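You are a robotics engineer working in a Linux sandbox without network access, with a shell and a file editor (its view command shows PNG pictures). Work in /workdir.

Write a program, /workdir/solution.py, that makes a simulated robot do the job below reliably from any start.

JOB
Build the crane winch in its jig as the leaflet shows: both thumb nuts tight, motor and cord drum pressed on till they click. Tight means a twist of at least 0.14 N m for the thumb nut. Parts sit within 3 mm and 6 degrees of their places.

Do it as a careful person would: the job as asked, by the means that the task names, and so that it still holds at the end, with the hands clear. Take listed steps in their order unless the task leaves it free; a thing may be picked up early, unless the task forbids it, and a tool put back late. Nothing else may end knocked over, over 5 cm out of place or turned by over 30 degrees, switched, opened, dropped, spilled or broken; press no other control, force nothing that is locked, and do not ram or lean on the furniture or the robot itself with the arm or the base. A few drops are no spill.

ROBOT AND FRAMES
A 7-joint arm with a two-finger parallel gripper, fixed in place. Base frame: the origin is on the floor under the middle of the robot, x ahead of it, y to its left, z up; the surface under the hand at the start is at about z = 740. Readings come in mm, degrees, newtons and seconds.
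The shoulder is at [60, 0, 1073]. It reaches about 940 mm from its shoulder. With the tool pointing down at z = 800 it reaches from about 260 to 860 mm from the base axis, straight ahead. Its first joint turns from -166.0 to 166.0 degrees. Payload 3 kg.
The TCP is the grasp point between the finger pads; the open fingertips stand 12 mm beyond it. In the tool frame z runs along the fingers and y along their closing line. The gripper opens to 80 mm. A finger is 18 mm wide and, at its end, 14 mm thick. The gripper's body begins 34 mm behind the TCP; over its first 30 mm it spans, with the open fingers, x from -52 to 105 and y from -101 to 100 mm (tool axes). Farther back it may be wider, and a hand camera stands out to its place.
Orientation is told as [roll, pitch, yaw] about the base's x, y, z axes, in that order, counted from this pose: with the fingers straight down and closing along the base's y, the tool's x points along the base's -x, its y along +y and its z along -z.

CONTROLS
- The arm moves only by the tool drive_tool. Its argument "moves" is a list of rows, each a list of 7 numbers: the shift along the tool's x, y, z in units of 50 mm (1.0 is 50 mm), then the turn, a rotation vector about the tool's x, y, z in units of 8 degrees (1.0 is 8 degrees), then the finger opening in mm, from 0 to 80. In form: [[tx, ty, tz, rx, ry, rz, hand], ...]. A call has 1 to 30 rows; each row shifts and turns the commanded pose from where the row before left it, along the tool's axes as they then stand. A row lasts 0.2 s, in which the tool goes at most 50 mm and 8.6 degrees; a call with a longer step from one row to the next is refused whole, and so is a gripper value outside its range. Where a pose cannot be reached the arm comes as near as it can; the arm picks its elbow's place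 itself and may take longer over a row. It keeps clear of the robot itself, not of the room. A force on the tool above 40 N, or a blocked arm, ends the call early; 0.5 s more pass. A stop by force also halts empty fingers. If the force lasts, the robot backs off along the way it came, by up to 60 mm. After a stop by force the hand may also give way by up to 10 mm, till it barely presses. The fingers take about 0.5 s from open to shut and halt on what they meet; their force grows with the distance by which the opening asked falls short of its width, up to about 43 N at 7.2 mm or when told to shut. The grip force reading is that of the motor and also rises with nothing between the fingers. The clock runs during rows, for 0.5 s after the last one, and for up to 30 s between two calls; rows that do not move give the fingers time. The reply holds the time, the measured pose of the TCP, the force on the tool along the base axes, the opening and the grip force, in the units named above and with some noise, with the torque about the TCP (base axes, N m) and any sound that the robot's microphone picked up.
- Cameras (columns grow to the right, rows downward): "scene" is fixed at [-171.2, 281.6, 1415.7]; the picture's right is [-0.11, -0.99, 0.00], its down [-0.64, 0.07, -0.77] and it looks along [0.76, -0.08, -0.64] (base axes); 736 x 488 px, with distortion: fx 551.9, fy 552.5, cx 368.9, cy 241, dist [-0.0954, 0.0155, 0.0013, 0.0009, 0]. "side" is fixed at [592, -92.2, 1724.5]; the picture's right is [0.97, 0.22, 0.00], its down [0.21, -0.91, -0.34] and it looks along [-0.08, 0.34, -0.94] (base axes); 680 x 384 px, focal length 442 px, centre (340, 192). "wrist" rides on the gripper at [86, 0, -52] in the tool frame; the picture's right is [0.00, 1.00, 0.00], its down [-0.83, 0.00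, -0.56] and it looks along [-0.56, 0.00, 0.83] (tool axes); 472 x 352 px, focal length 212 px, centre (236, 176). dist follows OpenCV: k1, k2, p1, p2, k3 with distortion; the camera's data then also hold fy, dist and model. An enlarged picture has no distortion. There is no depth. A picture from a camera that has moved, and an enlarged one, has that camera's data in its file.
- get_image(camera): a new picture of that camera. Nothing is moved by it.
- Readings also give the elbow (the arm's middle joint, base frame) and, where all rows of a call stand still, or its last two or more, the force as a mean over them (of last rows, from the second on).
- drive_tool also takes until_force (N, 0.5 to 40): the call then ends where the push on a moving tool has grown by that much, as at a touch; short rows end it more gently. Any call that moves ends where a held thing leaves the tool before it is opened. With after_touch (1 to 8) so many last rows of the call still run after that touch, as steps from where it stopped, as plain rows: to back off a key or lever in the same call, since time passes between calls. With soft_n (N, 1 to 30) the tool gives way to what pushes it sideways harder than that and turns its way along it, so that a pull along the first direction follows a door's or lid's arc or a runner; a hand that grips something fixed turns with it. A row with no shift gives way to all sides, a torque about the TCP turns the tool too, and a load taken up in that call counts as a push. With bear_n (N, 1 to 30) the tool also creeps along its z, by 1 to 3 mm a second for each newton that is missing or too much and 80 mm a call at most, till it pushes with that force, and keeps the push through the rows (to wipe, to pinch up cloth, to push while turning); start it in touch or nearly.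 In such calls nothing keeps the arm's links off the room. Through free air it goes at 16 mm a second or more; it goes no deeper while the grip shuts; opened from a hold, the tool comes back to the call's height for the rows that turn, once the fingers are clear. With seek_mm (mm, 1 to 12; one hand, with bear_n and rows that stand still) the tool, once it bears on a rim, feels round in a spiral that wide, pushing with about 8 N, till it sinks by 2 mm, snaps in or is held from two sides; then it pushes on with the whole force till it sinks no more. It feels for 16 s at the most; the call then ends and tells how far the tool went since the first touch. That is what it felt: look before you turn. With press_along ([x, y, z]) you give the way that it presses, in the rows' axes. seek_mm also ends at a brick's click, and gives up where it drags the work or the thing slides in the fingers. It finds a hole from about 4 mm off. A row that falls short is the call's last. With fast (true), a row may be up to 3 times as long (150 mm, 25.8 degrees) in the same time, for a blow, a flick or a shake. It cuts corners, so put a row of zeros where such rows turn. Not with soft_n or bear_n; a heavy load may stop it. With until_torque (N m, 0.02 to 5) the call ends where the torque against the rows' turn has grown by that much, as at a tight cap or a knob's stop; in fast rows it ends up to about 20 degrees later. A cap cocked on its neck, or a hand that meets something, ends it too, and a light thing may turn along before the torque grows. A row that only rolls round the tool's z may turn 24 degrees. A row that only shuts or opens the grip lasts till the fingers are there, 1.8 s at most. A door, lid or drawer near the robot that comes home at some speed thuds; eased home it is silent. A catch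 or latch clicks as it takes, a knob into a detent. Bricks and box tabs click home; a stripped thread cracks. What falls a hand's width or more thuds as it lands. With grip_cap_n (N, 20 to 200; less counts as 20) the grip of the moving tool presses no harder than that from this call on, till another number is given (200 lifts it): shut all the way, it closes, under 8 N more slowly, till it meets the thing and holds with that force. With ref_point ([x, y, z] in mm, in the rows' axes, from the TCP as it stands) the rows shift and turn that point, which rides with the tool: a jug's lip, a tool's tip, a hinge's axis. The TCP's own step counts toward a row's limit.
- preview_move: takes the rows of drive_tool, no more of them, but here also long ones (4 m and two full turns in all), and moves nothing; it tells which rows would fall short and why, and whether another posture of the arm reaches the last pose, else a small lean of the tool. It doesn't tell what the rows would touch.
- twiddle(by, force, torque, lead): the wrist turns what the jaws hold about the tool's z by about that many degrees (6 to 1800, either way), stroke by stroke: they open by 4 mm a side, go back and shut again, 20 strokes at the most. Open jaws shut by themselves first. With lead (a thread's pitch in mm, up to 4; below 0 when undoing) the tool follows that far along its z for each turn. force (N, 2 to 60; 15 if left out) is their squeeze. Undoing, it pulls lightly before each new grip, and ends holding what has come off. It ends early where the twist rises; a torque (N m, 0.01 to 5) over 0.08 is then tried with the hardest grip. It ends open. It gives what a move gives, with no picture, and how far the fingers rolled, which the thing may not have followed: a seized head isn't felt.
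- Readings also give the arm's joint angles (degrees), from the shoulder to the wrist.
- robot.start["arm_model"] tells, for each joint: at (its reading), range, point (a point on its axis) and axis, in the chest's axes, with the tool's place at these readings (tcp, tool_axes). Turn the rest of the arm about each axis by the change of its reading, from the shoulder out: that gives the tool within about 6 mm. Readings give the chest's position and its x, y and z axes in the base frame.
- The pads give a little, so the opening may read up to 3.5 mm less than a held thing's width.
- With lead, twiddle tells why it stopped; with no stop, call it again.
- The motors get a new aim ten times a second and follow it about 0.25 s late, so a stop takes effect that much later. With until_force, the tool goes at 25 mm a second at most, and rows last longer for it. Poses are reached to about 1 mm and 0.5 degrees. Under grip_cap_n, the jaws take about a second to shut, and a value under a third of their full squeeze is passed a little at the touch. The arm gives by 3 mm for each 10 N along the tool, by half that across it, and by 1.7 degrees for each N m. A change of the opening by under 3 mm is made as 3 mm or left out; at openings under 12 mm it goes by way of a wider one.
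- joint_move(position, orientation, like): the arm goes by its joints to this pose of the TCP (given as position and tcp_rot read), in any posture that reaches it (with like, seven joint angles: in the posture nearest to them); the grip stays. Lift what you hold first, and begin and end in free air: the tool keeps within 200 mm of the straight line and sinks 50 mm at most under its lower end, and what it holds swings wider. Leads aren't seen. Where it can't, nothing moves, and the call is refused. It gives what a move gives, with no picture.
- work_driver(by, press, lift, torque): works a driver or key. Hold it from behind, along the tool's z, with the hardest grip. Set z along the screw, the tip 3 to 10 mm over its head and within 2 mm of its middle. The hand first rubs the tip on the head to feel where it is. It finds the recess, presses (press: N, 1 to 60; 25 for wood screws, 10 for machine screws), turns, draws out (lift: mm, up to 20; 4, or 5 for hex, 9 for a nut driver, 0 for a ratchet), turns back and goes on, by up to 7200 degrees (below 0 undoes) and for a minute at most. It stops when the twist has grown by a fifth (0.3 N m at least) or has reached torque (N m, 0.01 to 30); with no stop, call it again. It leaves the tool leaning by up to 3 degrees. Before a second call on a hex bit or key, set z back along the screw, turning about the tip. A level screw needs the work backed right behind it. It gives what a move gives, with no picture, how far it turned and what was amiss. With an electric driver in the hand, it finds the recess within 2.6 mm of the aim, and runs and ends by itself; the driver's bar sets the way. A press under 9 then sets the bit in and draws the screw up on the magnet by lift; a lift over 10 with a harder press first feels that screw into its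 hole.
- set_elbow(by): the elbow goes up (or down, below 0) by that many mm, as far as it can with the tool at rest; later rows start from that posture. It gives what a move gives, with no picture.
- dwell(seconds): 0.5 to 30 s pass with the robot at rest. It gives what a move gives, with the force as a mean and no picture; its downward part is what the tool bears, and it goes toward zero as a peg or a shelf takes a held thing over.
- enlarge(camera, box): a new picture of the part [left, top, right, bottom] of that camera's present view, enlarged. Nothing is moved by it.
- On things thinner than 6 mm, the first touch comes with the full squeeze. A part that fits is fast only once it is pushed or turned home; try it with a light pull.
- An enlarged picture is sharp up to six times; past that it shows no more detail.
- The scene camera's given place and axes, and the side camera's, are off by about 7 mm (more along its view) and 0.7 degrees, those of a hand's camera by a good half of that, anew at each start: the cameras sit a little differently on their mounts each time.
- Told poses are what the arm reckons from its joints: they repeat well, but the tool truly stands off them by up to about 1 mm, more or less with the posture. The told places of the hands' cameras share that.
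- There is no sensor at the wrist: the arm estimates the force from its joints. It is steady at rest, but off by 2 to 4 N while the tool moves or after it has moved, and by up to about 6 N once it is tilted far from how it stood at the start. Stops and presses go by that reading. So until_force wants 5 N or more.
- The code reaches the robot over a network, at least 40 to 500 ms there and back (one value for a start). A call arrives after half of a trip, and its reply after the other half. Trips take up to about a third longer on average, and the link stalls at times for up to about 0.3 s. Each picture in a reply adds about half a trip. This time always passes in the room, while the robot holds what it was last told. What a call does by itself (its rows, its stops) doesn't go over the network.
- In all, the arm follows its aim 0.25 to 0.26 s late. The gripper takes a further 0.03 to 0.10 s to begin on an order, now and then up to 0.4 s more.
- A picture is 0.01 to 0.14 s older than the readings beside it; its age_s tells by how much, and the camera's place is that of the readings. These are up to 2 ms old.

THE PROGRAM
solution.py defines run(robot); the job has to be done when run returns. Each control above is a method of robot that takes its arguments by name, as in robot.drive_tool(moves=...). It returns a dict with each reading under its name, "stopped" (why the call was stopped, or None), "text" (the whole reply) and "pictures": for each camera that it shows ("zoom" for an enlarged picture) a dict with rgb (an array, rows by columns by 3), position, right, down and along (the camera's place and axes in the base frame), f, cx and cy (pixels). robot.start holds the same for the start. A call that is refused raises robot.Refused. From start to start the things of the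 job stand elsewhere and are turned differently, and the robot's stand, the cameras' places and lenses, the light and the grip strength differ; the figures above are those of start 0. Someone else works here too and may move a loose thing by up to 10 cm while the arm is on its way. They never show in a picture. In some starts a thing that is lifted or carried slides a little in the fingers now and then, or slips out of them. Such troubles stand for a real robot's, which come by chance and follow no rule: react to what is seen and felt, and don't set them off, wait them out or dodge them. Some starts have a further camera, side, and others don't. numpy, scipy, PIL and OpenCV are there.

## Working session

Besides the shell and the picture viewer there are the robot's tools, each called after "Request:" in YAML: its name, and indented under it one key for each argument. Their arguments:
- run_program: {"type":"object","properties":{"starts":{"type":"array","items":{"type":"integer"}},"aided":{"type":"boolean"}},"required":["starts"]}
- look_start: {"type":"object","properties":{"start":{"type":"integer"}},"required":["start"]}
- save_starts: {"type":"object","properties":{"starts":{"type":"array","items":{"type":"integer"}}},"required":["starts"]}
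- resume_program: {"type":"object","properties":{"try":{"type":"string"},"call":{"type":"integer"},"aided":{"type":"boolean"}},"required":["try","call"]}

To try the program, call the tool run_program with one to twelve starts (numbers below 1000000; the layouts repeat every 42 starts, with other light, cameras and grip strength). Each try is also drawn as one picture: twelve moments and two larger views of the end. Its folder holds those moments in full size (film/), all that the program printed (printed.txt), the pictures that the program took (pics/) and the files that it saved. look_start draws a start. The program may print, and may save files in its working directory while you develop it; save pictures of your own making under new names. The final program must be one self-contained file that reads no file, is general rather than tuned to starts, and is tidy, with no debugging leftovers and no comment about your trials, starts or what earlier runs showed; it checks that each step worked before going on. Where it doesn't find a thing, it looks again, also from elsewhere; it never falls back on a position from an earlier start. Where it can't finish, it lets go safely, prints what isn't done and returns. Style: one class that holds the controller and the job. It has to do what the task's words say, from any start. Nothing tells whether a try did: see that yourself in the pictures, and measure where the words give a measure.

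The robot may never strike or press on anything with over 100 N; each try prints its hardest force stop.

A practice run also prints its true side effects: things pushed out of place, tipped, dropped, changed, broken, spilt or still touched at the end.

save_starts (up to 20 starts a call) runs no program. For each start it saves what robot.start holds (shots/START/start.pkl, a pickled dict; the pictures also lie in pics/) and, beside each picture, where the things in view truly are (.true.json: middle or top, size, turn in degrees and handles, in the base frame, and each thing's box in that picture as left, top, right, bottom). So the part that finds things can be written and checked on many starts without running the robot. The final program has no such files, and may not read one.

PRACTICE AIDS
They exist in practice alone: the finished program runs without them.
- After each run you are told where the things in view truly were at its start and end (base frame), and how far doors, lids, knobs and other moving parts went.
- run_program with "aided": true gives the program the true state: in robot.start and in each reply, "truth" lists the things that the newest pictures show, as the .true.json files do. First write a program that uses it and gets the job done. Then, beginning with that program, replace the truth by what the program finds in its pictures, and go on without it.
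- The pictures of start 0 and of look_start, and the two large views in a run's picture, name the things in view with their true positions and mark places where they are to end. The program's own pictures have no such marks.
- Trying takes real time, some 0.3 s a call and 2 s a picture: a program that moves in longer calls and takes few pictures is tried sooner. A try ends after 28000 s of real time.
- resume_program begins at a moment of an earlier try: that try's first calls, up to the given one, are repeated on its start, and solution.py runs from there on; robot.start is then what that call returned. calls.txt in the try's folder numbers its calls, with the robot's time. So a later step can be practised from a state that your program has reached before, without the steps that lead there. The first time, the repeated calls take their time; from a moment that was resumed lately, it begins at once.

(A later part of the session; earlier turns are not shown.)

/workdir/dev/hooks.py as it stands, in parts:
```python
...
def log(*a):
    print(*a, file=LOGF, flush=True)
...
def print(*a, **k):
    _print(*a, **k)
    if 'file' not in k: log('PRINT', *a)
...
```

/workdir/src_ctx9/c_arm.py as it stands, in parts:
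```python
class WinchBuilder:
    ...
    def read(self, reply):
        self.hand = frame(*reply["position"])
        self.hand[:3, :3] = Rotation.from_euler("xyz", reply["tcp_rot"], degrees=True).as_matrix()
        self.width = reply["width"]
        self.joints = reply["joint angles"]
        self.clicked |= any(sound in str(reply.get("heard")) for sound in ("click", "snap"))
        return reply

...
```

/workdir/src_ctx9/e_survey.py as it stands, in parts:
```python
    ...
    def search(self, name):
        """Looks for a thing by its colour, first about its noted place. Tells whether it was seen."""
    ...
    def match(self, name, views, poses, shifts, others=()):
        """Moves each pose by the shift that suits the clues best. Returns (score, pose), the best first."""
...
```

Request:
run_program:
  starts: [84,86,87,90,92,94,95,97,98,100,101,103]
  aided: true

```text
start 84: the program ran to its end; ended at 720 s after 367 calls; force stops 0; side effects: none; picture: runs/038_start84/film.png
truly, at the start (base frame, mm): winch case middle [340.0, 385.0, 763.0], turned 116.0 degrees; long shaft middle [783.0, 181.0, 775.0], turned 134.0 degrees; red gear middle [799.0, 93.0, 756.0], turned 134.0 degrees; green gear middle [844.0, 46.0, 756.0], turned 134.0 degrees; white gear middle [754.0, 140.0, 756.0], turned 134.0 degrees; bridge plate middle [484.0, 154.0, 746.0], turned -24.0 degrees; spacer middle [459.0, 289.0, 744.0], turned -106.0 degrees; thumb nut middle [523.0, 337.0, 747.0], turned -116.0 degrees; thumb nut middle [394.0, 102.0, 747.0], turned -180.0 degrees; winch motor middle [880.0, 76.0, 766.0], turned -46.0 degrees; cord drum middle [504.0, 5.0, 752.0], turned 17.0 degrees
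truly, at the end (base frame, mm): winch case middle [596.0, 206.0, 773.0], turned -45.0 degrees; short shaft middle [585.0, 217.0, 770.0], turned 168.0 degrees; red gear middle [621.0, 182.0, 772.0], turned 115.0 degrees; green gear middle [602.0, 200.0, 772.0], turned 102.0 degrees; white gear middle [585.0, 217.0, 772.0], turned 89.0 degrees; bridge plate middle [599.0, 203.0, 789.0], turned -45.0 degrees; spacer middle [621.0, 182.0, 790.0], turned -106.0 degrees; thumb nut middle [552.0, 250.0, 793.0], turned -170.0 degrees; thumb nut middle [647.0, 156.0, 793.0], turned 77.0 degrees; winch motor middle [571.0, 232.0, 796.0], turned -45.0 degrees; cord drum middle [621.0, 182.0, 807.0], turned 32.0 degrees; gear stand middle [813.0, 107.0, 749.0], turned -46.0 degrees; leaflet middle [853.0, 338.0, 873.0], turned -44.0 degrees
The winch is built.

start 86: the program ran to its end; ended at 701 s after 366 calls; force stops 0; side effects: none; picture: runs/038_start86/film.png
truly, at the start (base frame, mm): winch case middle [522.0, 489.0, 763.0], turned -148.0 degrees; long shaft middle [818.0, 184.0, 775.0], turned 122.0 degrees; red gear middle [815.0, 94.0, 756.0], turned 122.0 degrees; green gear middle [850.0, 39.0, 756.0], turned 122.0 degrees; white gear middle [781.0, 149.0, 756.0], turned 122.0 degrees; bridge plate middle [332.0, 398.0, 746.0], turned -89.0 degrees; spacer middle [613.0, 397.0, 744.0], turned -62.0 degrees; thumb nut middle [687.0, 353.0, 747.0], turned -75.0 degrees; thumb nut middle [735.0, 305.0, 747.0], turned 123.0 degrees; winch motor middle [891.0, 61.0, 766.0], turned -58.0 degrees; cord drum middle [562.0, 18.0, 752.0], turned 18.0 degrees; gear stand middle [832.0, 104.0, 749.0], turned -58.0 degrees; leaflet middle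 [856.0, 421.0, 873.0], turned -43.0 degrees
truly, at the end (base frame, mm): winch case middle [596.0, 278.0, 773.0], turned -45.0 degrees; short shaft middle [585.0, 288.0, 770.0], turned 147.0 degrees; red gear middle [620.0, 253.0, 772.0], turned -180.0 degrees; green gear middle [602.0, 271.0, 772.0], turned 103.0 degrees; white gear middle [585.0, 288.0, 772.0], turned 148.0 degrees; bridge plate middle [600.0, 274.0, 789.0], turned -45.0 degrees; spacer middle [621.0, 253.0, 790.0], turned -47.0 degrees; thumb nut middle [647.0, 227.0, 793.0], turned -121.0 degrees; thumb nut middle [552.0, 322.0, 793.0], turned 152.0 degrees; winch motor middle [571.0, 303.0, 796.0], turned -45.0 degrees; cord drum middle [621.0, 253.0, 807.0], turned 33.0 degrees; gear stand middle [832.0, 104.0, 749.0], turned -58.0 degrees; leaflet middle [856.0, 421.0, 873.0], turned -43.0 degrees
The winch is built.

start 87: the program ran to its end; ended at 678 s after 376 calls; force stops 0; side effects: none; picture: runs/038_start87/film.png
truly, at the start (base frame, mm): winch case middle [15.0, 569.0, 763.0], turned -143.0 degrees; long shaft middle [457.0, 493.0, 775.0], turned -152.0 degrees; red gear middle [547.0, 483.0, 756.0], turned -152.0 degrees; green gear middle [604.0, 514.0, 756.0], turned -152.0 degrees; white gear middle [489.0, 453.0, 756.0], turned -152.0 degrees; bridge plate middle [333.0, 384.0, 746.0], turned -155.0 degrees; spacer middle [123.0, 350.0, 744.0], turned 141.0 degrees; thumb nut middle [133.0, 613.0, 747.0], turned 167.0 degrees; thumb nut middle [139.0, 572.0, 747.0], turned -114.0 degrees; winch motor middle [585.0, 557.0, 766.0], turned 28.0 degrees; cord drum middle [491.0, 306.0, 752.0], turned 165.0 degrees
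truly, at the end (base frame, mm): winch case middle [275.0, 517.0, 773.0], turned 0.0 degrees; short shaft middle [284.0, 517.0, 770.0], turned -123.0 degrees; short shaft middle [260.0, 517.0, 770.0], turned 146.0 degrees; red gear middle [310.0, 517.0, 772.0], turned -104.0 degrees; green gear middle [284.0, 517.0, 772.0], turned -136.0 degrees; white gear middle [260.0, 517.0, 772.0], turned -135.0 degrees; bridge plate middle [280.0, 517.0, 789.0], turned 0.0 degrees; thumb nut middle [347.0, 517.0, 793.0], turned 82.0 degrees; thumb nut middle [213.0, 517.0, 793.0], turned -68.0 degrees; winch motor middle [240.0, 517.0, 796.0], turned 1.0 degrees; cord drum middle [310.0, 517.0, 807.0], turned 150.0 degrees; gear stand middle [536.0, 501.0, 749.0], turned 28.0 degrees; leaflet middle [325.0, 793.0, 873.0], turned -2.0 degrees
The winch is built.

start 90: the program ran to its end; ended at 643 s after 355 calls; force stops 0; side effects: none; picture: runs/038_start90/film.png
truly, at the start (base frame, mm): winch case middle [484.0, 501.0, 763.0], turned -86.0 degrees; long shaft middle [788.0, 165.0, 775.0], turned 140.0 degrees; red gear middle [814.0, 79.0, 756.0], turned 140.0 degrees; green gear middle [864.0, 37.0, 756.0], turned 140.0 degrees; white gear middle [764.0, 120.0, 756.0], turned 140.0 degrees; bridge plate middle [384.0, 237.0, 746.0], turned 110.0 degrees; spacer middle [556.0, 195.0, 744.0], turned 146.0 degrees; thumb nut middle [477.0, 117.0, 747.0], turned 95.0 degrees; thumb nut middle [746.0, 34.0, 747.0], turned 11.0 degrees; winch motor middle [897.0, 72.0, 766.0], turned -40.0 degrees; cord drum middle [646.0, 337.0, 752.0], turned 37.0 degrees
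truly, at the end (base frame, mm): winch case middle [631.0, 242.0, 773.0], turned -45.0 degrees; short shaft middle [638.0, 236.0, 770.0], turned 172.0 degrees; short shaft middle [621.0, 253.0, 770.0], turned 164.0 degrees; red gear middle [656.0, 217.0, 772.0], turned 163.0 degrees; green gear middle [638.0, 235.0, 772.0], turned 119.0 degrees; white gear middle [621.0, 252.0, 772.0], turned 149.0 degrees; bridge plate middle [635.0, 238.0, 789.0], turned -45.0 degrees; thumb nut middle [682.0, 191.0, 793.0], turned -2.0 degrees; thumb nut middle [587.0, 286.0, 793.0], turned -11.0 degrees; winch motor middle [606.0, 267.0, 796.0], turned -45.0 degrees; cord drum middle [656.0, 217.0, 807.0], turned 7.0 degrees; leaflet middle [849.0, 353.0, 873.0], turned -38.0 degrees; gear stand middle [826.0, 93.0, 749.0], turned -39.0 degrees
The winch is built.

start 92: the program ran to its end; ended at 634 s after 353 calls; force stops 0; side effects: none; picture: runs/038_start92/film.png
truly, at the start (base frame, mm): winch case middle [464.0, 400.0, 763.0], turned -132.0 degrees; long shaft middle [815.0, 172.0, 775.0], turned 118.0 degrees; red gear middle [806.0, 82.0, 756.0], turned 118.0 degrees; green gear middle [837.0, 25.0, 756.0], turned 118.0 degrees; white gear middle [775.0, 139.0, 756.0], turned 118.0 degrees; bridge plate middle [316.0, 291.0, 746.0], turned -156.0 degrees; spacer middle [380.0, 221.0, 744.0], turned 80.0 degrees; thumb nut middle [592.0, 351.0, 747.0], turned -10.0 degrees; thumb nut middle [549.0, 18.0, 747.0], turned -71.0 degrees; winch motor middle [880.0, 44.0, 766.0], turned -62.0 degrees; cord drum middle [396.0, 83.0, 752.0], turned -40.0 degrees; gear stand middle [824.0, 92.0, 749.0], turned -62.0 degrees
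truly, at the end (base frame, mm): winch case middle [595.0, 207.0, 773.0], turned -45.0 degrees; short shaft middle [585.0, 217.0, 770.0], turned 124.0 degrees; red gear middle [620.0, 182.0, 772.0], turned 92.0 degrees; green gear middle [602.0, 200.0, 772.0], turned 103.0 degrees; white gear middle [585.0, 217.0, 772.0], turned 90.0 degrees; bridge plate middle [599.0, 203.0, 789.0], turned -45.0 degrees; spacer middle [620.0, 182.0, 790.0], turned 65.0 degrees; thumb nut middle [551.0, 250.0, 793.0], turned -28.0 degrees; thumb nut middle [646.0, 156.0, 793.0], turned -142.0 degrees; winch motor middle [570.0, 232.0, 796.0], turned -44.0 degrees; cord drum middle [620.0, 182.0, 807.0], turned -25.0 degrees; gear stand middle [824.0, 92.0, 749.0], turned -62.0 degrees; leaflet middle [790.0, 424.0, 873.0], turned -43.0 degrees
The winch is built.

start 94: the program ran to its end; ended at 868 s after 385 calls; force stops 0; side effects: none; picture: runs/038_start94/film.png
truly, at the start (base frame, mm): winch case middle [450.0, 498.0, 763.0], turned 180.0 degrees; long shaft middle [747.0, 74.0, 775.0], turned 148.0 degrees; red gear middle [783.0, -8.0, 756.0], turned 148.0 degrees; green gear middle [838.0, -43.0, 756.0], turned 148.0 degrees; white gear middle [728.0, 26.0, 756.0], turned 148.0 degrees; bridge plate middle [333.0, 296.0, 746.0], turned -151.0 degrees; spacer middle [776.0, 241.0, 744.0], turned -52.0 degrees; thumb nut middle [742.0, 342.0, 747.0], turned 32.0 degrees; thumb nut middle [530.0, 129.0, 747.0], turned -124.0 degrees; winch motor middle [866.0, -5.0, 766.0], turned -32.0 degrees; cord drum middle [659.0, 105.0, 752.0], turned -24.0 degrees; centre column middle [260.0, 613.0, 801.0], turned -45.0 degrees; collar middle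 [196.0, 556.0, 744.0], turned 135.0 degrees; top knob middle [139.0, 514.0, 755.0], turned -45.0 degrees; crown gear middle [76.0, 578.0, 748.0], turned -45.0 degrees
truly, at the end (base frame, mm): winch case middle [631.0, 242.0, 773.0], turned -45.0 degrees; short shaft middle [638.0, 236.0, 770.0], turned 168.0 degrees; short shaft middle [621.0, 253.0, 770.0], turned -168.0 degrees; red gear middle [656.0, 217.0, 772.0], turned -180.0 degrees; green gear middle [638.0, 236.0, 772.0], turned -180.0 degrees; white gear middle [621.0, 253.0, 772.0], turned 166.0 degrees; bridge plate middle [635.0, 238.0, 789.0], turned -45.0 degrees; spacer middle [656.0, 217.0, 790.0], turned -51.0 degrees; thumb nut middle [682.0, 191.0, 793.0], turned 22.0 degrees; thumb nut middle [587.0, 286.0, 793.0], turned -134.0 degrees; winch motor middle [606.0, 267.0, 796.0], turned -44.0 degrees; cord drum middle [656.0, 217.0, 807.0], turned -38.0 degrees; gear stand middle [795.0, 10.0, 749.0], turned -32.0 degrees; leaflet middle [820.0, 460.0, 873.0], turned -43.0 degrees
Trying again: the left shaft slipped out of the fingers.
The winch is built.

start 95: the program ran to its end; ended at 777 s after 365 calls; force stops 0; side effects: none; picture: runs/038_start95/film.png
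truly, at the start (base frame, mm): winch case middle [538.0, 358.0, 763.0], turned -25.0 degrees; long shaft middle [796.0, 19.0, 775.0], turned 130.0 degrees; short shaft middle [825.0, -15.0, 763.0], turned 130.0 degrees; short shaft middle [855.0, -50.0, 763.0], turned 130.0 degrees; red gear middle [807.0, -70.0, 756.0], turned 130.0 degrees; green gear middle [849.0, -120.0, 756.0], turned 130.0 degrees; white gear middle [765.0, -21.0, 756.0], turned 130.0 degrees; bridge plate middle [505.0, 131.0, 746.0], turned -42.0 degrees; spacer middle [856.0, 62.0, 744.0], turned 109.0 degrees; thumb nut middle [458.0, 243.0, 747.0], turned 57.0 degrees; thumb nut middle [699.0, -96.0, 747.0], turned 61.0 degrees; winch motor middle [887.0, -92.0, 766.0], turned -50.0 degrees; cord drum middle [817.0, 165.0, 752.0], turned -120.0 degrees; gear stand middle [822.0, -58.0, 749.0], turned -50.0 degrees
truly, at the end (base frame, mm): winch case middle [702.0, 171.0, 773.0], turned -45.0 degrees; short shaft middle [708.0, 165.0, 770.0], turned 147.0 degrees; short shaft middle [691.0, 182.0, 770.0], turned 169.0 degrees; red gear middle [726.0, 146.0, 772.0], turned 120.0 degrees; green gear middle [708.0, 165.0, 772.0], turned 105.0 degrees; white gear middle [691.0, 182.0, 772.0], turned 151.0 degrees; bridge plate middle [705.0, 167.0, 789.0], turned -45.0 degrees; thumb nut middle [753.0, 120.0, 793.0], turned -66.0 degrees; thumb nut middle [658.0, 215.0, 793.0], turned 57.0 degrees; winch motor middle [677.0, 196.0, 796.0], turned -44.0 degrees; cord drum middle [726.0, 146.0, 807.0], turned -90.0 degrees; gear stand middle [822.0, -57.0, 749.0], turned -50.0 degrees; leaflet middle [930.0, 279.0, 873.0], turned -39.0 degrees
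The winch is built.

start 97: the program ran to its end; ended at 752 s after 370 calls; force stops 0; side effects: none; picture: runs/038_start97/film.png
truly, at the start (base frame, mm): winch case middle [508.0, 353.0, 763.0], turned 96.0 degrees; long shaft middle [776.0, 20.0, 775.0], turned 147.0 degrees; red gear middle [812.0, -63.0, 756.0], turned 147.0 degrees; green gear middle [866.0, -98.0, 756.0], turned 147.0 degrees; white gear middle [757.0, -27.0, 756.0], turned 147.0 degrees; bridge plate middle [314.0, 295.0, 746.0], turned -94.0 degrees; spacer middle [715.0, 56.0, 744.0], turned 140.0 degrees; thumb nut middle [569.0, -60.0, 747.0], turned 79.0 degrees; thumb nut middle [534.0, 50.0, 747.0], turned -86.0 degrees; winch motor middle [894.0, -60.0, 766.0], turned -33.0 degrees; cord drum middle [812.0, 149.0, 752.0], turned 151.0 degrees
truly, at the end (base frame, mm): winch case middle [631.0, 171.0, 773.0], turned -45.0 degrees; short shaft middle [637.0, 164.0, 770.0], turned 147.0 degrees; short shaft middle [621.0, 182.0, 770.0], turned 174.0 degrees; red gear middle [656.0, 146.0, 772.0], turned 121.0 degrees; green gear middle [637.0, 164.0, 772.0], turned 106.0 degrees; white gear middle [620.0, 181.0, 772.0], turned 167.0 degrees; bridge plate middle [634.0, 167.0, 789.0], turned -45.0 degrees; thumb nut middle [587.0, 215.0, 793.0], turned 75.0 degrees; thumb nut middle [682.0, 120.0, 793.0], turned -178.0 degrees; winch motor middle [605.0, 196.0, 796.0], turned -45.0 degrees; cord drum middle [655.0, 146.0, 807.0], turned 151.0 degrees; gear stand middle [823.0, -46.0, 749.0], turned -33.0 degrees; leaflet middle [831.0, 369.0, 873.0], turned -44.0 degrees
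The winch is built.

start 98: the program ran to its end; ended at 731 s after 364 calls; force stops 0; side effects: none; picture: runs/038_start98/film.png
truly, at the start (base frame, mm): winch case middle [424.0, 395.0, 763.0], turned -41.0 degrees; long shaft middle [733.0, 70.0, 775.0], turned 146.0 degrees; red gear middle [767.0, -13.0, 756.0], turned 146.0 degrees; green gear middle [821.0, -49.0, 756.0], turned 146.0 degrees; white gear middle [713.0, 23.0, 756.0], turned 146.0 degrees; bridge plate middle [365.0, 233.0, 746.0], turned -82.0 degrees; spacer middle [852.0, 201.0, 744.0], turned 72.0 degrees; thumb nut middle [495.0, 137.0, 747.0], turned -2.0 degrees; thumb nut middle [546.0, -65.0, 747.0], turned -111.0 degrees; winch motor middle [850.0, -11.0, 766.0], turned -34.0 degrees; cord drum middle [555.0, 115.0, 752.0], turned -168.0 degrees; gear stand middle [778.0, 4.0, 749.0], turned -34.0 degrees
truly, at the end (base frame, mm): winch case middle [595.0, 207.0, 773.0], turned -45.0 degrees; short shaft middle [602.0, 201.0, 770.0], turned 146.0 degrees; short shaft middle [585.0, 218.0, 770.0], turned 102.0 degrees; red gear middle [620.0, 182.0, 772.0], turned -151.0 degrees; green gear middle [602.0, 200.0, 772.0], turned -180.0 degrees; white gear middle [585.0, 218.0, 772.0], turned 164.0 degrees; bridge plate middle [599.0, 203.0, 789.0], turned -45.0 degrees; spacer middle [621.0, 182.0, 790.0], turned 71.0 degrees; thumb nut middle [551.0, 251.0, 793.0], turned 76.0 degrees; thumb nut middle [646.0, 156.0, 793.0], turned -179.0 degrees; winch motor middle [571.0, 232.0, 796.0], turned -45.0 degrees; cord drum middle [621.0, 182.0, 807.0], turned -123.0 degrees; gear stand middle [777.0, 4.0, 749.0], turned -34.0 degrees; leaflet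 middle [714.0, 428.0, 873.0], turned -33.0 degrees
The winch is built.

start 100: the program ran to its end; ended at 685 s after 370 calls; force stops 0; side effects: none; picture: runs/038_start100/film.png
truly, at the start (base frame, mm): winch case middle [521.0, 450.0, 763.0], turned -84.0 degrees; long shaft middle [761.0, 83.0, 775.0], turned 169.0 degrees; red gear middle [824.0, 20.0, 756.0], turned 169.0 degrees; green gear middle [888.0, 7.0, 756.0], turned 169.0 degrees; white gear middle [761.0, 32.0, 756.0], turned 169.0 degrees; bridge plate middle [383.0, 327.0, 746.0], turned 83.0 degrees; spacer middle [555.0, 267.0, 744.0], turned 128.0 degrees; thumb nut middle [424.0, 194.0, 747.0], turned -93.0 degrees; thumb nut middle [776.0, 272.0, 747.0], turned 93.0 degrees; winch motor middle [900.0, 52.0, 766.0], turned -11.0 degrees; cord drum middle [736.0, 372.0, 752.0], turned 61.0 degrees; gear stand middle [828.0, 39.0, 749.0], turned -11.0 degrees
truly, at the end (base frame, mm): winch case middle [666.0, 278.0, 773.0], turned -45.0 degrees; long shaft middle [697.0, 243.0, 760.0], turned 126.0 degrees; short shaft middle [673.0, 271.0, 770.0], turned -171.0 degrees; short shaft middle [656.0, 288.0, 770.0], turned -168.0 degrees; red gear middle [695.0, 255.0, 772.0], turned -155.0 degrees; green gear middle [673.0, 271.0, 772.0], turned 150.0 degrees; white gear middle [656.0, 288.0, 772.0], turned 165.0 degrees; bridge plate middle [670.0, 274.0, 789.0], turned -45.0 degrees; thumb nut middle [717.0, 227.0, 793.0], turned 171.0 degrees; thumb nut middle [623.0, 321.0, 793.0], turned -1.0 degrees; winch motor middle [641.0, 303.0, 796.0], turned -45.0 degrees; cord drum middle [691.0, 253.0, 807.0], turned 60.0 degrees; leaflet middle [839.0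, 499.0, 873.0], turned -39.0 degrees; gear stand middle [829.0, 43.0, 749.0], turned -12.0 degrees
The winch is built.

start 101: the program ran to its end; ended at 768 s after 374 calls; force stops 0; side effects: none; picture: runs/038_start101/film.png
truly, at the start (base frame, mm): winch case middle [411.0, 543.0, 763.0], turned -33.0 degrees; long shaft middle [637.0, 135.0, 775.0], turned 143.0 degrees; short shaft middle [673.0, 108.0, 763.0], turned 143.0 degrees; short shaft middle [708.0, 81.0, 763.0], turned 143.0 degrees; red gear middle [666.0, 50.0, 756.0], turned 143.0 degrees; green gear middle [718.0, 10.0, 756.0], turned 143.0 degrees; white gear middle [614.0, 90.0, 756.0], turned 143.0 degrees; bridge plate middle [366.0, 282.0, 746.0], turned 147.0 degrees; spacer middle [673.0, 220.0, 744.0], turned 176.0 degrees; thumb nut middle [454.0, 297.0, 747.0], turned -4.0 degrees; thumb nut middle [694.0, 271.0, 747.0], turned 32.0 degrees; winch motor middle [749.0, 46.0, 766.0], turned -37.0 degrees; cord drum middle [849.0, 160.0, 752.0], turned 163.0 degrees; leaflet middle [659.0, 544.0, 873.0], turned -43.0 degrees; top knob middle [69.0, 585.0, 755.0], turned -45.0 degrees
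truly, at the end (base frame, mm): winch case middle [560.0, 313.0, 773.0], turned -45.0 degrees; short shaft middle [566.0, 307.0, 770.0], turned 149.0 degrees; short shaft middle [549.0, 324.0, 770.0], turned 89.0 degrees; red gear middle [585.0, 288.0, 772.0], turned -152.0 degrees; green gear middle [566.0, 307.0, 772.0], turned -180.0 degrees; white gear middle [550.0, 324.0, 772.0], turned 163.0 degrees; bridge plate middle [564.0, 309.0, 789.0], turned -45.0 degrees; spacer middle [585.0, 288.0, 790.0], turned -169.0 degrees; thumb nut middle [516.0, 357.0, 793.0], turned 54.0 degrees; thumb nut middle [611.0, 262.0, 793.0], turned 35.0 degrees; winch motor middle [535.0, 338.0, 796.0], turned -44.0 degrees; cord drum middle [585.0, 288.0, 807.0], turned 178.0 degrees; leaflet middle [659.0, 544.0, 873.0], turned -43.0 degrees; gear stand middle [678.0, 67.0, 749.0], turned -38.0 degrees
The winch is built.

start 103: the program ran to its end; ended at 668 s after 379 calls; force stops 0; side effects: none; picture: runs/038_start103/film.png
truly, at the start (base frame, mm): winch case middle [101.0, 567.0, 763.0], turned 160.0 degrees; long shaft middle [511.0, 517.0, 775.0], turned 156.0 degrees; short shaft middle [553.0, 499.0, 763.0], turned 156.0 degrees; short shaft middle [594.0, 481.0, 763.0], turned 156.0 degrees; red gear middle [560.0, 441.0, 756.0], turned 156.0 degrees; green gear middle [619.0, 415.0, 756.0], turned 156.0 degrees; white gear middle [500.0, 468.0, 756.0], turned 156.0 degrees; bridge plate middle [66.0, 383.0, 746.0], turned -80.0 degrees; spacer middle [497.0, 306.0, 744.0], turned -31.0 degrees; thumb nut middle [268.0, 398.0, 747.0], turned 13.0 degrees; thumb nut middle [267.0, 324.0, 747.0], turned 62.0 degrees; winch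 motor middle [641.0, 457.0, 766.0], turned -24.0 degrees; cord drum middle [396.0, 616.0, 752.0], turned -90.0 degrees; gear stand middle [568.0, 460.0, 749.0], turned -24.0 degrees
truly, at the end (base frame, mm): winch case middle [325.0, 517.0, 773.0], turned 0.0 degrees; short shaft middle [334.0, 517.0, 770.0], turned -168.0 degrees; short shaft middle [310.0, 517.0, 770.0], turned -104.0 degrees; red gear middle [360.0, 517.0, 772.0], turned 152.0 degrees; green gear middle [334.0, 518.0, 772.0], turned -134.0 degrees; white gear middle [310.0, 518.0, 772.0], turned -162.0 degrees; bridge plate middle [330.0, 517.0, 789.0], turned 0.0 degrees; thumb nut middle [397.0, 517.0, 793.0], turned -14.0 degrees; thumb nut middle [263.0, 517.0, 793.0], turned 31.0 degrees; winch motor middle [290.0, 517.0, 796.0], turned 1.0 degrees; cord drum middle [360.0, 517.0, 807.0], turned -75.0 degrees; gear stand middle [567.0, 461.0, 749.0], turned -24.0 degrees; leaflet middle [345.0, 777.0, 873.0], turned -3.0 degrees
Trying again: the bridge is not where it was.
The winch is built.
```

```bash
cd /workdir && dev/sum.sh 038 500; awk '/>> mount long shaft/,/<< mount red gear/' runs/038_start100/log.txt | cut -c1-230
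```

```text
== 038_start100: 370 684.9 s en | The winch is built.
    grip35.8; seek(red gear)#122
== 038_start101: 374 767.7 s en | The winch is built.
    grip31.0
== 038_start103: 379 667.7 s en | The winch is built.
    grip36.8; insert case  gap 0.3 x3; insert left shaft  gap 0.2 x3; the bridge is not where it was.#192; search bridge#194
== 038_start84: 367 719.6 s en | The winch is built.
    grip42.1; insert left shaft  gap 0.2 x3
== 038_start86: 366 700.5 s en | The winch is built.
    grip41.2
== 038_start87: 376 677.7 s en | The winch is built.
    grip26.3
== 038_start90: 355 642.8 s en | The winch is built.
    grip41.5
== 038_start92: 353 634.0 s en | The winch is built.
    grip38.6
== 038_start94: 385 868.0 s en | The winch is built.
    grip29.9; STOP#50:row 7: LEFT; the left shaft slipped out of the fingers.#50; comb left shaft#52; FOUND left shaft at [282.9, -17.2, 23.2] tilt 0.0 yaw -99
== 038_start95: 365 777.0 s en | The winch is built.
    grip37.4
== 038_start97: 370 751.7 s en | The winch is built.
    grip40.9
== 038_start98: 364 731.0 s en | The winch is built.
    grip33.1
>> mount long shaft
>> pick long shaft
#83 t137 drive n9  p [198.57, -67.82, 105.6] [0.0, 0.1, 198.7] F [-0.9, 1.0, -2.1] T -0.15 w 20.2 g 0.0 j3/7 25.2 -133.3  
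   fit35 tray+long shaft+red gear+green gear+whit q=0.79 d [-0.14, 0.76, -0.58, 0.0, 0.0, -0.51] at [278.13, -50.59, 0.18] 33.3 tilt 0.0
   fit36 long shaft q=0.65 d [-0.01, -0.33, -0.03, -0.0, 0.0, -0.0] at [198.88, -66.59, 6.15] 33.3 tilt 0.0
#86 t139 drive n3  p [197.98, -65.99, 75.5] [0.0, 0.1, 198.2] F [-0.2, 0.7, 1.4] T -0.18 w 20.2 g 0.1 j3/7 24.0 -132.2  
#87 t140 drive n6 {'until_force': 10} p [198.13, -66.41, 55.5] [0.0, 0.1, 198.2] F [-0.7, -0.6, 1.9] T -0.02 w 20.2 g 0.1 j3/7 23.3 -131.9  
   fit37 long shaft q=0.78 d [-0.13, 0.24, 0.11, -0.0, 0.0, -0.0] at [198.64, -66.46, 6.26] 33.3 tilt 0.0
#89 t142 drive n3  p [198.27, -66.41, 55.1] [0.0, 0.1, 198.2] F [-0.9, -0.5, 2.0] T 0.12 w 3.4 g 35.9 j3/7 23.3 -131.9  
<< pick long shaft  
>> insert long shaft
#90 t144 drive n7  p [198.2, -66.2, 80.5] [0.0, 0.1, 198.2] F [-0.6, 1.0, -2.3] T -0.22 w 3.4 g 35.8 j3/7 24.2 -132.3  
#91 t147 drive n12  p [30.26, 1.21, 82.6] [0.1, 0.2, 224.9] F [-1.8, 1.5, 0.8] T 0.05 w 3.4 g 35.5 j3/7 30.6 -140.0  
    TRUE in hand [-0.5, 0.2, -19.9] tilt 0 mine [-0.3, 0.0, -19.8] tilt 0.1
    TRUE moved white gear [233.9, -101.5, 15.7] yaw -146.5 tilt 0
    TRUE in hand [-0.5, 0.2, -19.9] tilt 0 mine [-0.3, 0.0, -19.8] tilt 0.1
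   fit38 long shaft q=0.92 d [-0.05, -0.36, 0.03, -0.02, 0.13, 0.01] at [30.46, 1.82, 33.8] 60.0 tilt 0.2
   fit39 case q=0.81 d [-0.11, -0.25, -0.06, 0.0, -0.03, 0.0] at [0.83, 0.93, 10.21] -0.0 tilt 0.2
#94 t149 drive n4  p [30.41, 0.36, 73.1] [0.1, 0.2, 224.9] F [0.7, 1.1, 0.8] T 0.07 w 3.4 g 36.2 j3/7 30.1 -139.8  
    TRUE in hand [-1.0, 0.5, -20.4] tilt 0 mine [-0.4, -0.4, -19.8] tilt 0.2
    TRUE in hand [-1.0, 0.5, -20.4] tilt 0 mine [-0.4, -0.4, -19.8] tilt 0.2
   fit40 long shaft q=0.92 d [-0.21, -0.36, 0.07, -0.03, 0.46, 0.01] at [30.91, 1.29, 24.34] 60.0 tilt 0.6
   fit41 case q=0.80 d [-0.09, 0.21, 0.05, -0.01, -0.01, 0.03] at [0.74, 1.14, 10.26] -0.0 tilt 0.2
#97 t152 drive n8 {'until_force': 6.0} p [30.26, 0.5, 65.3] [0.1, 0.2, 224.9] F [-0.5, 0.6, 1.2] T 0.06 w 3.4 g 35.9 j3/7 29.7 -139.5  
#98 t153 drive n5 {'until_force': 6} p [30.47, 0.71, 62.0] [0.1, 0.2, 224.9] F [-1.1, 0.9, 1.0] T 0.18 w 3.4 g 35.5 j3/7 29.5 -139.5 stopped in row 5: the force on the tool changed by as much as was aske 
<< insert long shaft  gap -0.1
#99 t155 drive n3  p [30.47, 0.71, 62.0] [0.1, 0.2, 224.9] F [-0.9, 0.8, 0.5] T 0.18 w 12.5 g 0.1 j3/7 29.5 -139.5  
#100 t156 drive n5  p [30.33, 1.0, 107.3] [0.1, 0.2, 224.9] F [0.2, 1.6, -1.6] T -0.02 w 12.5 g 0.0 j3/7 31.8 -140.6  
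>> check_seat long shaft
    TRUE moved long shaft [30.8, 0.1, 41.7] yaw -121.5 tilt 2
   fit42 long shaft q=0.93 d [-0.27, -0.28, 1.03, 1.78, -0.51, -0.0] at [31.07, 1.26, 14.37] 60.0 tilt 1.9
<< check_seat long shaft  
<< mount long shaft  
=== STATE long shaft after call 101
>> mount red gear
>> pick red gear
#102 t160 drive n11  p [289.57, -67.13, 65.6] [-0.2, 0.0, 198.5] F [-0.6, -0.7, -0.1] T 0.0 w 25.3 g 0.0 j3/7 22.6 -141.5  
   fit43 tray+red gear+green gear+white gear+moto q=0.71 d [0.57, 1.2, 0.3, -0.0, 0.0, -0.47] at [277.95, -49.27, 0.48] 32.9 tilt 0.0
   fit44 red gear q=0.93 d [-0.31, 0.12, -0.44, -0.0, 0.0, 0.03] at [288.47, -66.14, 6.04] 32.9 tilt 0.0
#105 t161 drive n2  p [288.43, -66.29, 46.3] [-0.2, 0.0, 198.0] F [0.8, -0.2, 0.9] T 0.03 w 25.3 g 0.0 j3/7 22.1 -140.9  
#106 t163 drive n6 {'until_force': 10} p [287.93, -65.52, 26.9] [-0.2, 0.0, 198.0] F [-0.7, 0.5, 0.1] T 0.08 w 25.3 g 0.1 j3/7 21.6 -140.9  
   fit45 red gear q=0.87 d [0.45, 0.42, 0.21, 0.0, 0.0, 0.04] at [288.62, -65.54, 6.25] 32.9 tilt 0.0
#108 t165 drive n3  p [288.21, -65.66, 27.0] [-0.2, 0.0, 198.0] F [-0.9, 0.4, -0.5] T 0.04 w 8.0 g 35.7 j3/7 21.6 -141.0  
<< pick red gear  
>> insert red gear
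#109 t167 drive n7  p [288.35, -65.51, 51.7] [-0.2, 0.0, 198.0] F [-1.9, -0.6, -1.5] T -0.15 w 8.0 g 36.1 j3/7 22.2 -141.0  
#110 t171 drive n17  p [30.75, 1.0, 130.3] [-0.3, -0.1, 225.2] F [-0.6, 0.0, -1.9] T -0.07 w 8.0 g 35.8 j3/7 32.7 -142.2  
    TRUE in hand [-0.4, -0.2, -10.6] tilt 0 mine [-0.4, 0.0, -10.9] tilt 0.1
    TRUE moved gear stand [277.3, -48.8, 8.7] yaw 33.5 tilt 0
    TRUE in hand [-0.4, -0.2, -10.6] tilt 0 mine [-0.4, 0.0, -10.9] tilt 0.1
   fit46 red gear q=0.72 d [0.14, -0.47, 0.4, 0.29, -0.07, -0.21] at [30.63, 1.44, 109.95] 59.9 tilt 0.3
   fit47 red gear q=0.70 d [0.0, -0.47, 0.52, -0.14, -0.1, 0.4] at [30.61, 1.64, 110.07] 60.5 tilt 0.3
   fit48 red gear q=0.72 d [0.42, -0.41, 0.14, 0.17, -0.11, 0.71] at [30.43, 1.23, 109.68] 60.8 tilt 0.2
   fit49 case q=0.79 d [-0.04, 0.1, -0.14, -0.01, 0.02, -0.08] at [0.7, 1.24, 10.12] -0.1 tilt 0.2
   fit50 long shaft q=0.90 d [-0.02, -0.02, 0.0, 2.08, 0.2, -0.0] at [30.69, 1.18, 13.2] -0.1 tilt 2.1
#113 t174 drive n9  p [30.35, -1.27, 94.4] [-0.7, 0.0, 225.2] F [-1.8, 0.6, -0.4] T 0.13 w 8.0 g 36.3 j3/7 31.2 -141.3  
    TRUE in hand [-0.3, -0.5, -10.7] tilt 0 mine [-0.3, -0.4, -10.5] tilt 0.2
    TRUE in hand [-0.3, -0.5, -10.7] tilt 0 mine [-0.3, -0.4, -10.5] tilt 0.2
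   fit51 red gear q=0.75 d [0.08, -0.68, 0.61, 0.12, -0.02, -0.06] at [30.02, -0.45, 74.27] 60.1 tilt 0.4
   fit52 red gear q=0.69 d [-0.0, -0.69, 0.64, 0.12, -0.88, 0.21] at [29.85, -0.61, 74.29] 60.3 tilt 1.0
   fit53 red gear q=0.64 d [0.53, -0.66, 0.15, -0.24, 0.3, -0.2] at [29.7, -0.61, 73.81] 59.9 tilt 0.8
   fit54 case q=0.76 d [0.12, 0.1, -0.01, -0.02, -0.02, 0.02] at [0.81, 1.34, 10.11] -0.1 tilt 0.2
#116 t177 drive n7  p [31.84, -1.61, 94.4] [-0.7, 0.0, 225.2] F [-0.3, 1.2, 1.3] T -0.11 w 8.0 g 36.2 j3/7 31.2 -141.5  
#117 t179 drive n7  p [31.76, -1.26, 94.4] [-0.7, 0.0, 225.2] F [0.3, 1.8, -0.1] T -0.09 w 8.0 g 36.2 j3/7 31.2 -141.5  
#118 t181 drive n8 {'until_force': 6.0} p [31.41, -1.33, 85.8] [-0.7, 0.0, 225.2] F [1.4, -0.3, 1.6] T 0.08 w 8.0 g 36.1 j3/7 30.7 -141.2  
#119 t186 drive n22 {'until_force': 6} p [30.83, 0.93, 46.5] [-0.7, 0.0, 225.2] F [0.0, 0.2, 1.8] T 0.16 w 7.8 g 35.9 j3/7 28.7 -140.2 stopped in row 20: the force on the tool changed by as much as was ask 
#120 t187 drive n5 {'until_force': 9} p [30.97, 0.93, 46.5] [-0.7, 0.0, 225.2] F [-0.3, -0.7, 1.0] T 0.09 w 7.8 g 36.0 j3/7 28.7 -140.3 stopped in row 4: the force on the tool changed by as much as was aske 
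#121 t189 drive n5 {'until_force': 12} p [31.74, 1.01, 46.6] [-0.4, -0.5, 225.3] F [1.7, -0.1, -0.8] T -0.04 w 7.8 g 35.9 j3/7 28.8 -140.6 stopped in row 5: the force on the tool changed by as much as was aske 
#122 t206 drive n3 {'bear_n': 9, 'seek_mm': 2.5, 'press_along': [0.008726535498373936, 0.006980994472961183, 0.9999375546974744]} p [33.79, 1.8, 45.5] [-0.6, -0.2, -134.0] F [2.1, 4.6, 6.7] T 0.04 w 7.8 g 35.7 j3/7 28.9 -141.3  {'
    TEXT mean force: [-1.51, -0.02, 7.78] | torque: [-0.15, -0.08, 0.04] | the tool went since the first touch: [2.0, -1.0, -0.9]
#123 t209 drive n13  p [35.93, -0.02, 93.6] [-0.7, -0.2, 225.5] F [0.3, 0.9, -2.9] T -0.11 w 7.8 g 36.2 j3/7 31.3 -142.1  
#124 t210 drive n3  p [30.08, -2.4, 93.5] [-0.2, -0.3, 225.0] F [0.0, -0.1, 0.2] T -0.05 w 7.8 g 36.4 j3/7 31.2 -140.9  
    TRUE moved long shaft [27.4, -6.3, 41.7] yaw -75.5 tilt 9
    TRUE in hand [0.6, -0.1, -13.8] tilt 8 mine [-0.3, -0.6, -10.3] tilt 0.3
    TRUE in hand [0.6, -0.1, -13.8] tilt 8 mine [-0.3, -0.6, -10.3] tilt 0.3
   fit55 red gear q=0.22 d [-0.28, -0.21, -1.83, -0.11, -0.02, 0.79] at [30.3, -1.81, 70.91] 60.7 tilt 0.3
   fit56 red gear q=0.72 d [0.0, -0.19, -2.17, -0.33, -7.43, 2.11] at [28.19, -3.89, 70.71] 62.0 tilt 7.7
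   fit57 red gear q=0.22 d [-1.93, -0.16, -0.1, -0.11, -2.34, 1.22] at [30.93, -1.27, 72.64] 61.1 tilt 2.6
   fit58 case q=0.79 d [-0.35, -0.73, 0.1, -0.02, -0.02, -0.28] at [0.47, 0.61, 10.21] -0.3 tilt 0.2
#127 t213 drive n7  p [29.59, -2.9, 96.7] [0.2, 7.2, 222.5] F [-1.4, -1.0, 0.2] T 0.01 w 7.8 g 36.2 j3/7 27.9 -133.0  
#128 t215 drive n8 {'until_force': 6.0} p [29.59, -3.04, 89.2] [0.2, 7.2, 222.5] F [-0.8, 0.1, 0.6] T 0.12 w 7.8 g 35.6 j3/7 27.4 -132.6  
#129 t220 drive n22 {'until_force': 6} p [29.91, 0.14, 45.3] [0.3, 7.2, 222.5] F [-2.4, -0.9, 1.3] T -0.02 w 7.8 g 35.9 j3/7 24.8 -131.0 stopped in row 22: the force on the tool changed by as much as was ask 
<< insert red gear  gap 0.5
#130 t222 drive n3  p [29.91, 0.14, 45.3] [0.3, 7.2, 222.5] F [-2.4, -1.1, 0.5] T -0.02 w 16.8 g 0.1 j3/7 24.8 -131.0  
#131 t223 drive n5  p [30.19, 0.29, 89.7] [0.3, 7.2, 222.5] F [0.4, 0.3, -0.7] T -0.18 w 16.8 g 0.1 j3/7 27.5 -132.7  
>> check_seat red gear
    TRUE moved long shaft [39.3, -2.7, 19.7] yaw 177.5 tilt 101
    TRUE moved red gear [30.1, 0.8, 31.7] yaw -111.5 tilt 1
   fit59 red gear q=0.92 d [-0.11, 0.23, -0.06, -0.47, 0.43, -0.31] at [30.06, 0.64, 21.85] 59.2 tilt 1.0
<< check_seat red gear  
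<< mount red gear  
```

View /workdir/runs/038_start100/film.png

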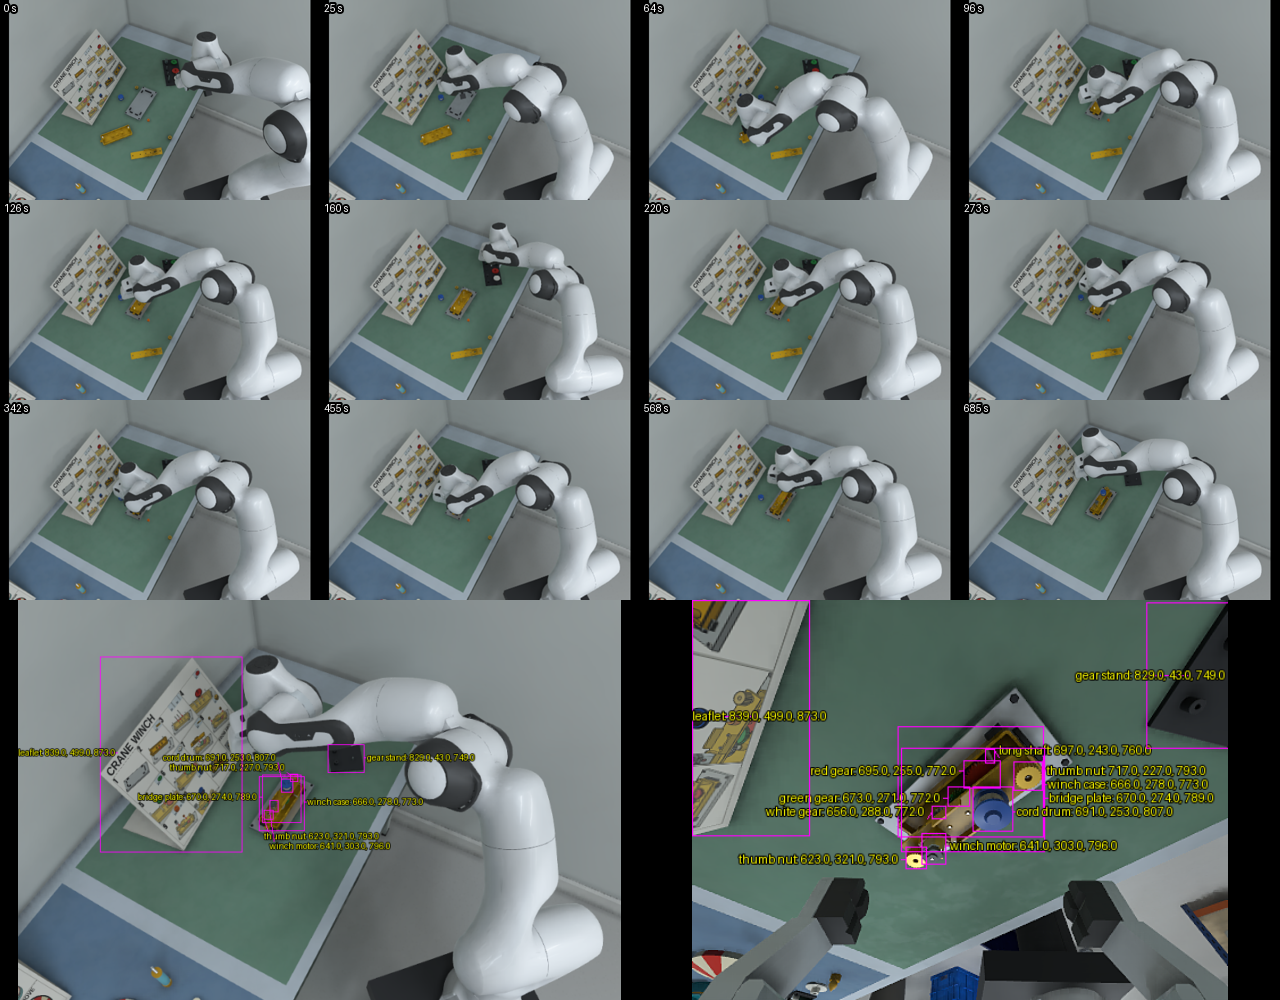

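```bash
cd /workdir && cat > dev/seeks.py <<'EOF'
import glob,re,collections
ax=collections.defaultdict(list)
for f in sorted(glob.glob('runs/0[23]*_start*/log.txt')):
    if int(f[5:8])<24: continue
    L=open(f).read().split('\n'); cur=''; ins=False
    for i,l in enumerate(L):
        if l.startswith('>> mount'): cur=l[9:]
        if l.startswith('>> insert'): ins=True
        if l.startswith(('<< insert','PRINT')): ins=False
        if 'seek_mm' in l and ins:
            p=re.search(r' p (\[[^\]]*\])',L[i-1])[1] if ' p [' in L[i-1] else ''
            print(f[5:-8],cur,l.split()[0],p,'->',re.search(r' p (\[[^\]]*\])',l)[1],L[i+1][L[i+1].find('the tool went'):][:70],'|',[x for x in L[i+2:i+5] if x.startswith('<<')][:1])
        m=re.match(r'\s+fit\d+ (\w+ shaft) q=([\d.]+)',l)
        if m and ins and 'shaft' not in cur: ax[cur].append((float(m[2]),f[5:-8]))
for k,v in ax.items():
    v.sort(); print(k,len(v),v[:6],'median',v[len(v)//2][0])
EOF
python dev/seeks.py
```

```text
025_start15 case #48 [-0.76, 0.35, 33.6] -> [-2.35, 4.82, 33.7] the tool went since the first touch: [1.9, 4.1, 0.1] | stops so far: 1 | ['<< insert case False gap 9.3']
026_start6 bridge #190 [-7.81, 1.04, 58.3] -> [-8.3, -2.14, 59.7] the tool went since the first touch: [-2.9, -2.0, 1.5] | stopped in ro | []
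031_start48 case #65 [-1.27, 0.61, 29.6] -> [-4.66, 0.34, 29.4] the tool went since the first touch: [-2.8, 2.1, -0.2] | stopped in ro | []
031_start48 case #110 [-0.28, 0.19, 29.2] -> [-2.19, -0.02, 29.0] the tool went since the first touch: [-1.5, 1.1, -0.2] | []
031_start48 case #122 [0.5, 0.25, 29.2] -> [0.0, -0.66, 29.3] the tool went since the first touch: [-0.9, -0.5, 0.1] | []
033_start14 bridge #195 [-6.21, 1.46, 63.6] -> [-6.35, 0.75, 56.7] the tool went since the first touch: [-0.9, -0.4, -7.0] | stops so far | ['<< insert bridge  gap 0.6']
035_start4 middle shaft #600 [5.02, -1.88, 61.8] -> [2.82, -2.93, 61.5] the tool went since the first touch: [-2.2, 1.4, -0.5] | []
035_start4 middle shaft #611 [2.2, -0.73, 61.7] -> [4.67, -1.81, 61.4] the tool went since the first touch: [1.2, -2.1, -0.3] | []
035_start4 middle shaft #621 [2.97, -1.09, 60.3] -> [0.57, -1.5, 59.7] the tool went since the first touch: [-2.3, 1.6, -0.1] | []
035_start4 middle shaft #633 [-0.61, 2.25, 58.6] -> [-1.66, 4.73, 58.2] the tool went since the first touch: [0.8, 2.4, -0.3] | ['<< insert middle shaft  gap 1.7']
035_start4 middle shaft #753 [3.54, -1.38, 68.2] -> [3.56, 1.59, 62.2] the tool went since the first touch: [1.9, 2.2, -6.1] | ['<< insert middle shaft  gap -4.0']
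038_start100 red gear #122 [31.74, 1.01, 46.6] -> [33.79, 1.8, 45.5] the tool went since the first touch: [2.0, -1.0, -0.9] | []
red gear 62 [(0.61, '028_start14'), (0.67, '024_start5'), (0.69, '025_start6'), (0.72, '025_start11'), (0.72, '031_start1'), (0.73, '031_start53')] median 0.83
green gear 62 [(0.0, '033_start58'), (0.0, '038_start100'), (0.41, '031_start6'), (0.49, '026_start15'), (0.49, '026_start57'), (0.52, '026_start45')] median 0.72
white gear 62 [(0.05, '028_start1'), (0.5, '031_start14'), (0.57, '038_start103'), (0.61, '028_start4'), (0.61, '033_start50'), (0.62, '038_start98')] median 0.77
spacer 49 [(0.03, '038_start100'), (0.52, '025_start14'), (0.53, '031_start15'), (0.56, '031_start53'), (0.58, '026_start57'), (0.58, '033_start14')] median 0.8
drum 50 [(0.18, '038_start100'), (0.69, '026_start45'), (0.7, '031_start6'), (0.73, '031_start1'), (0.74, '032_start8'), (0.75, '031_start48')] median 0.82
```

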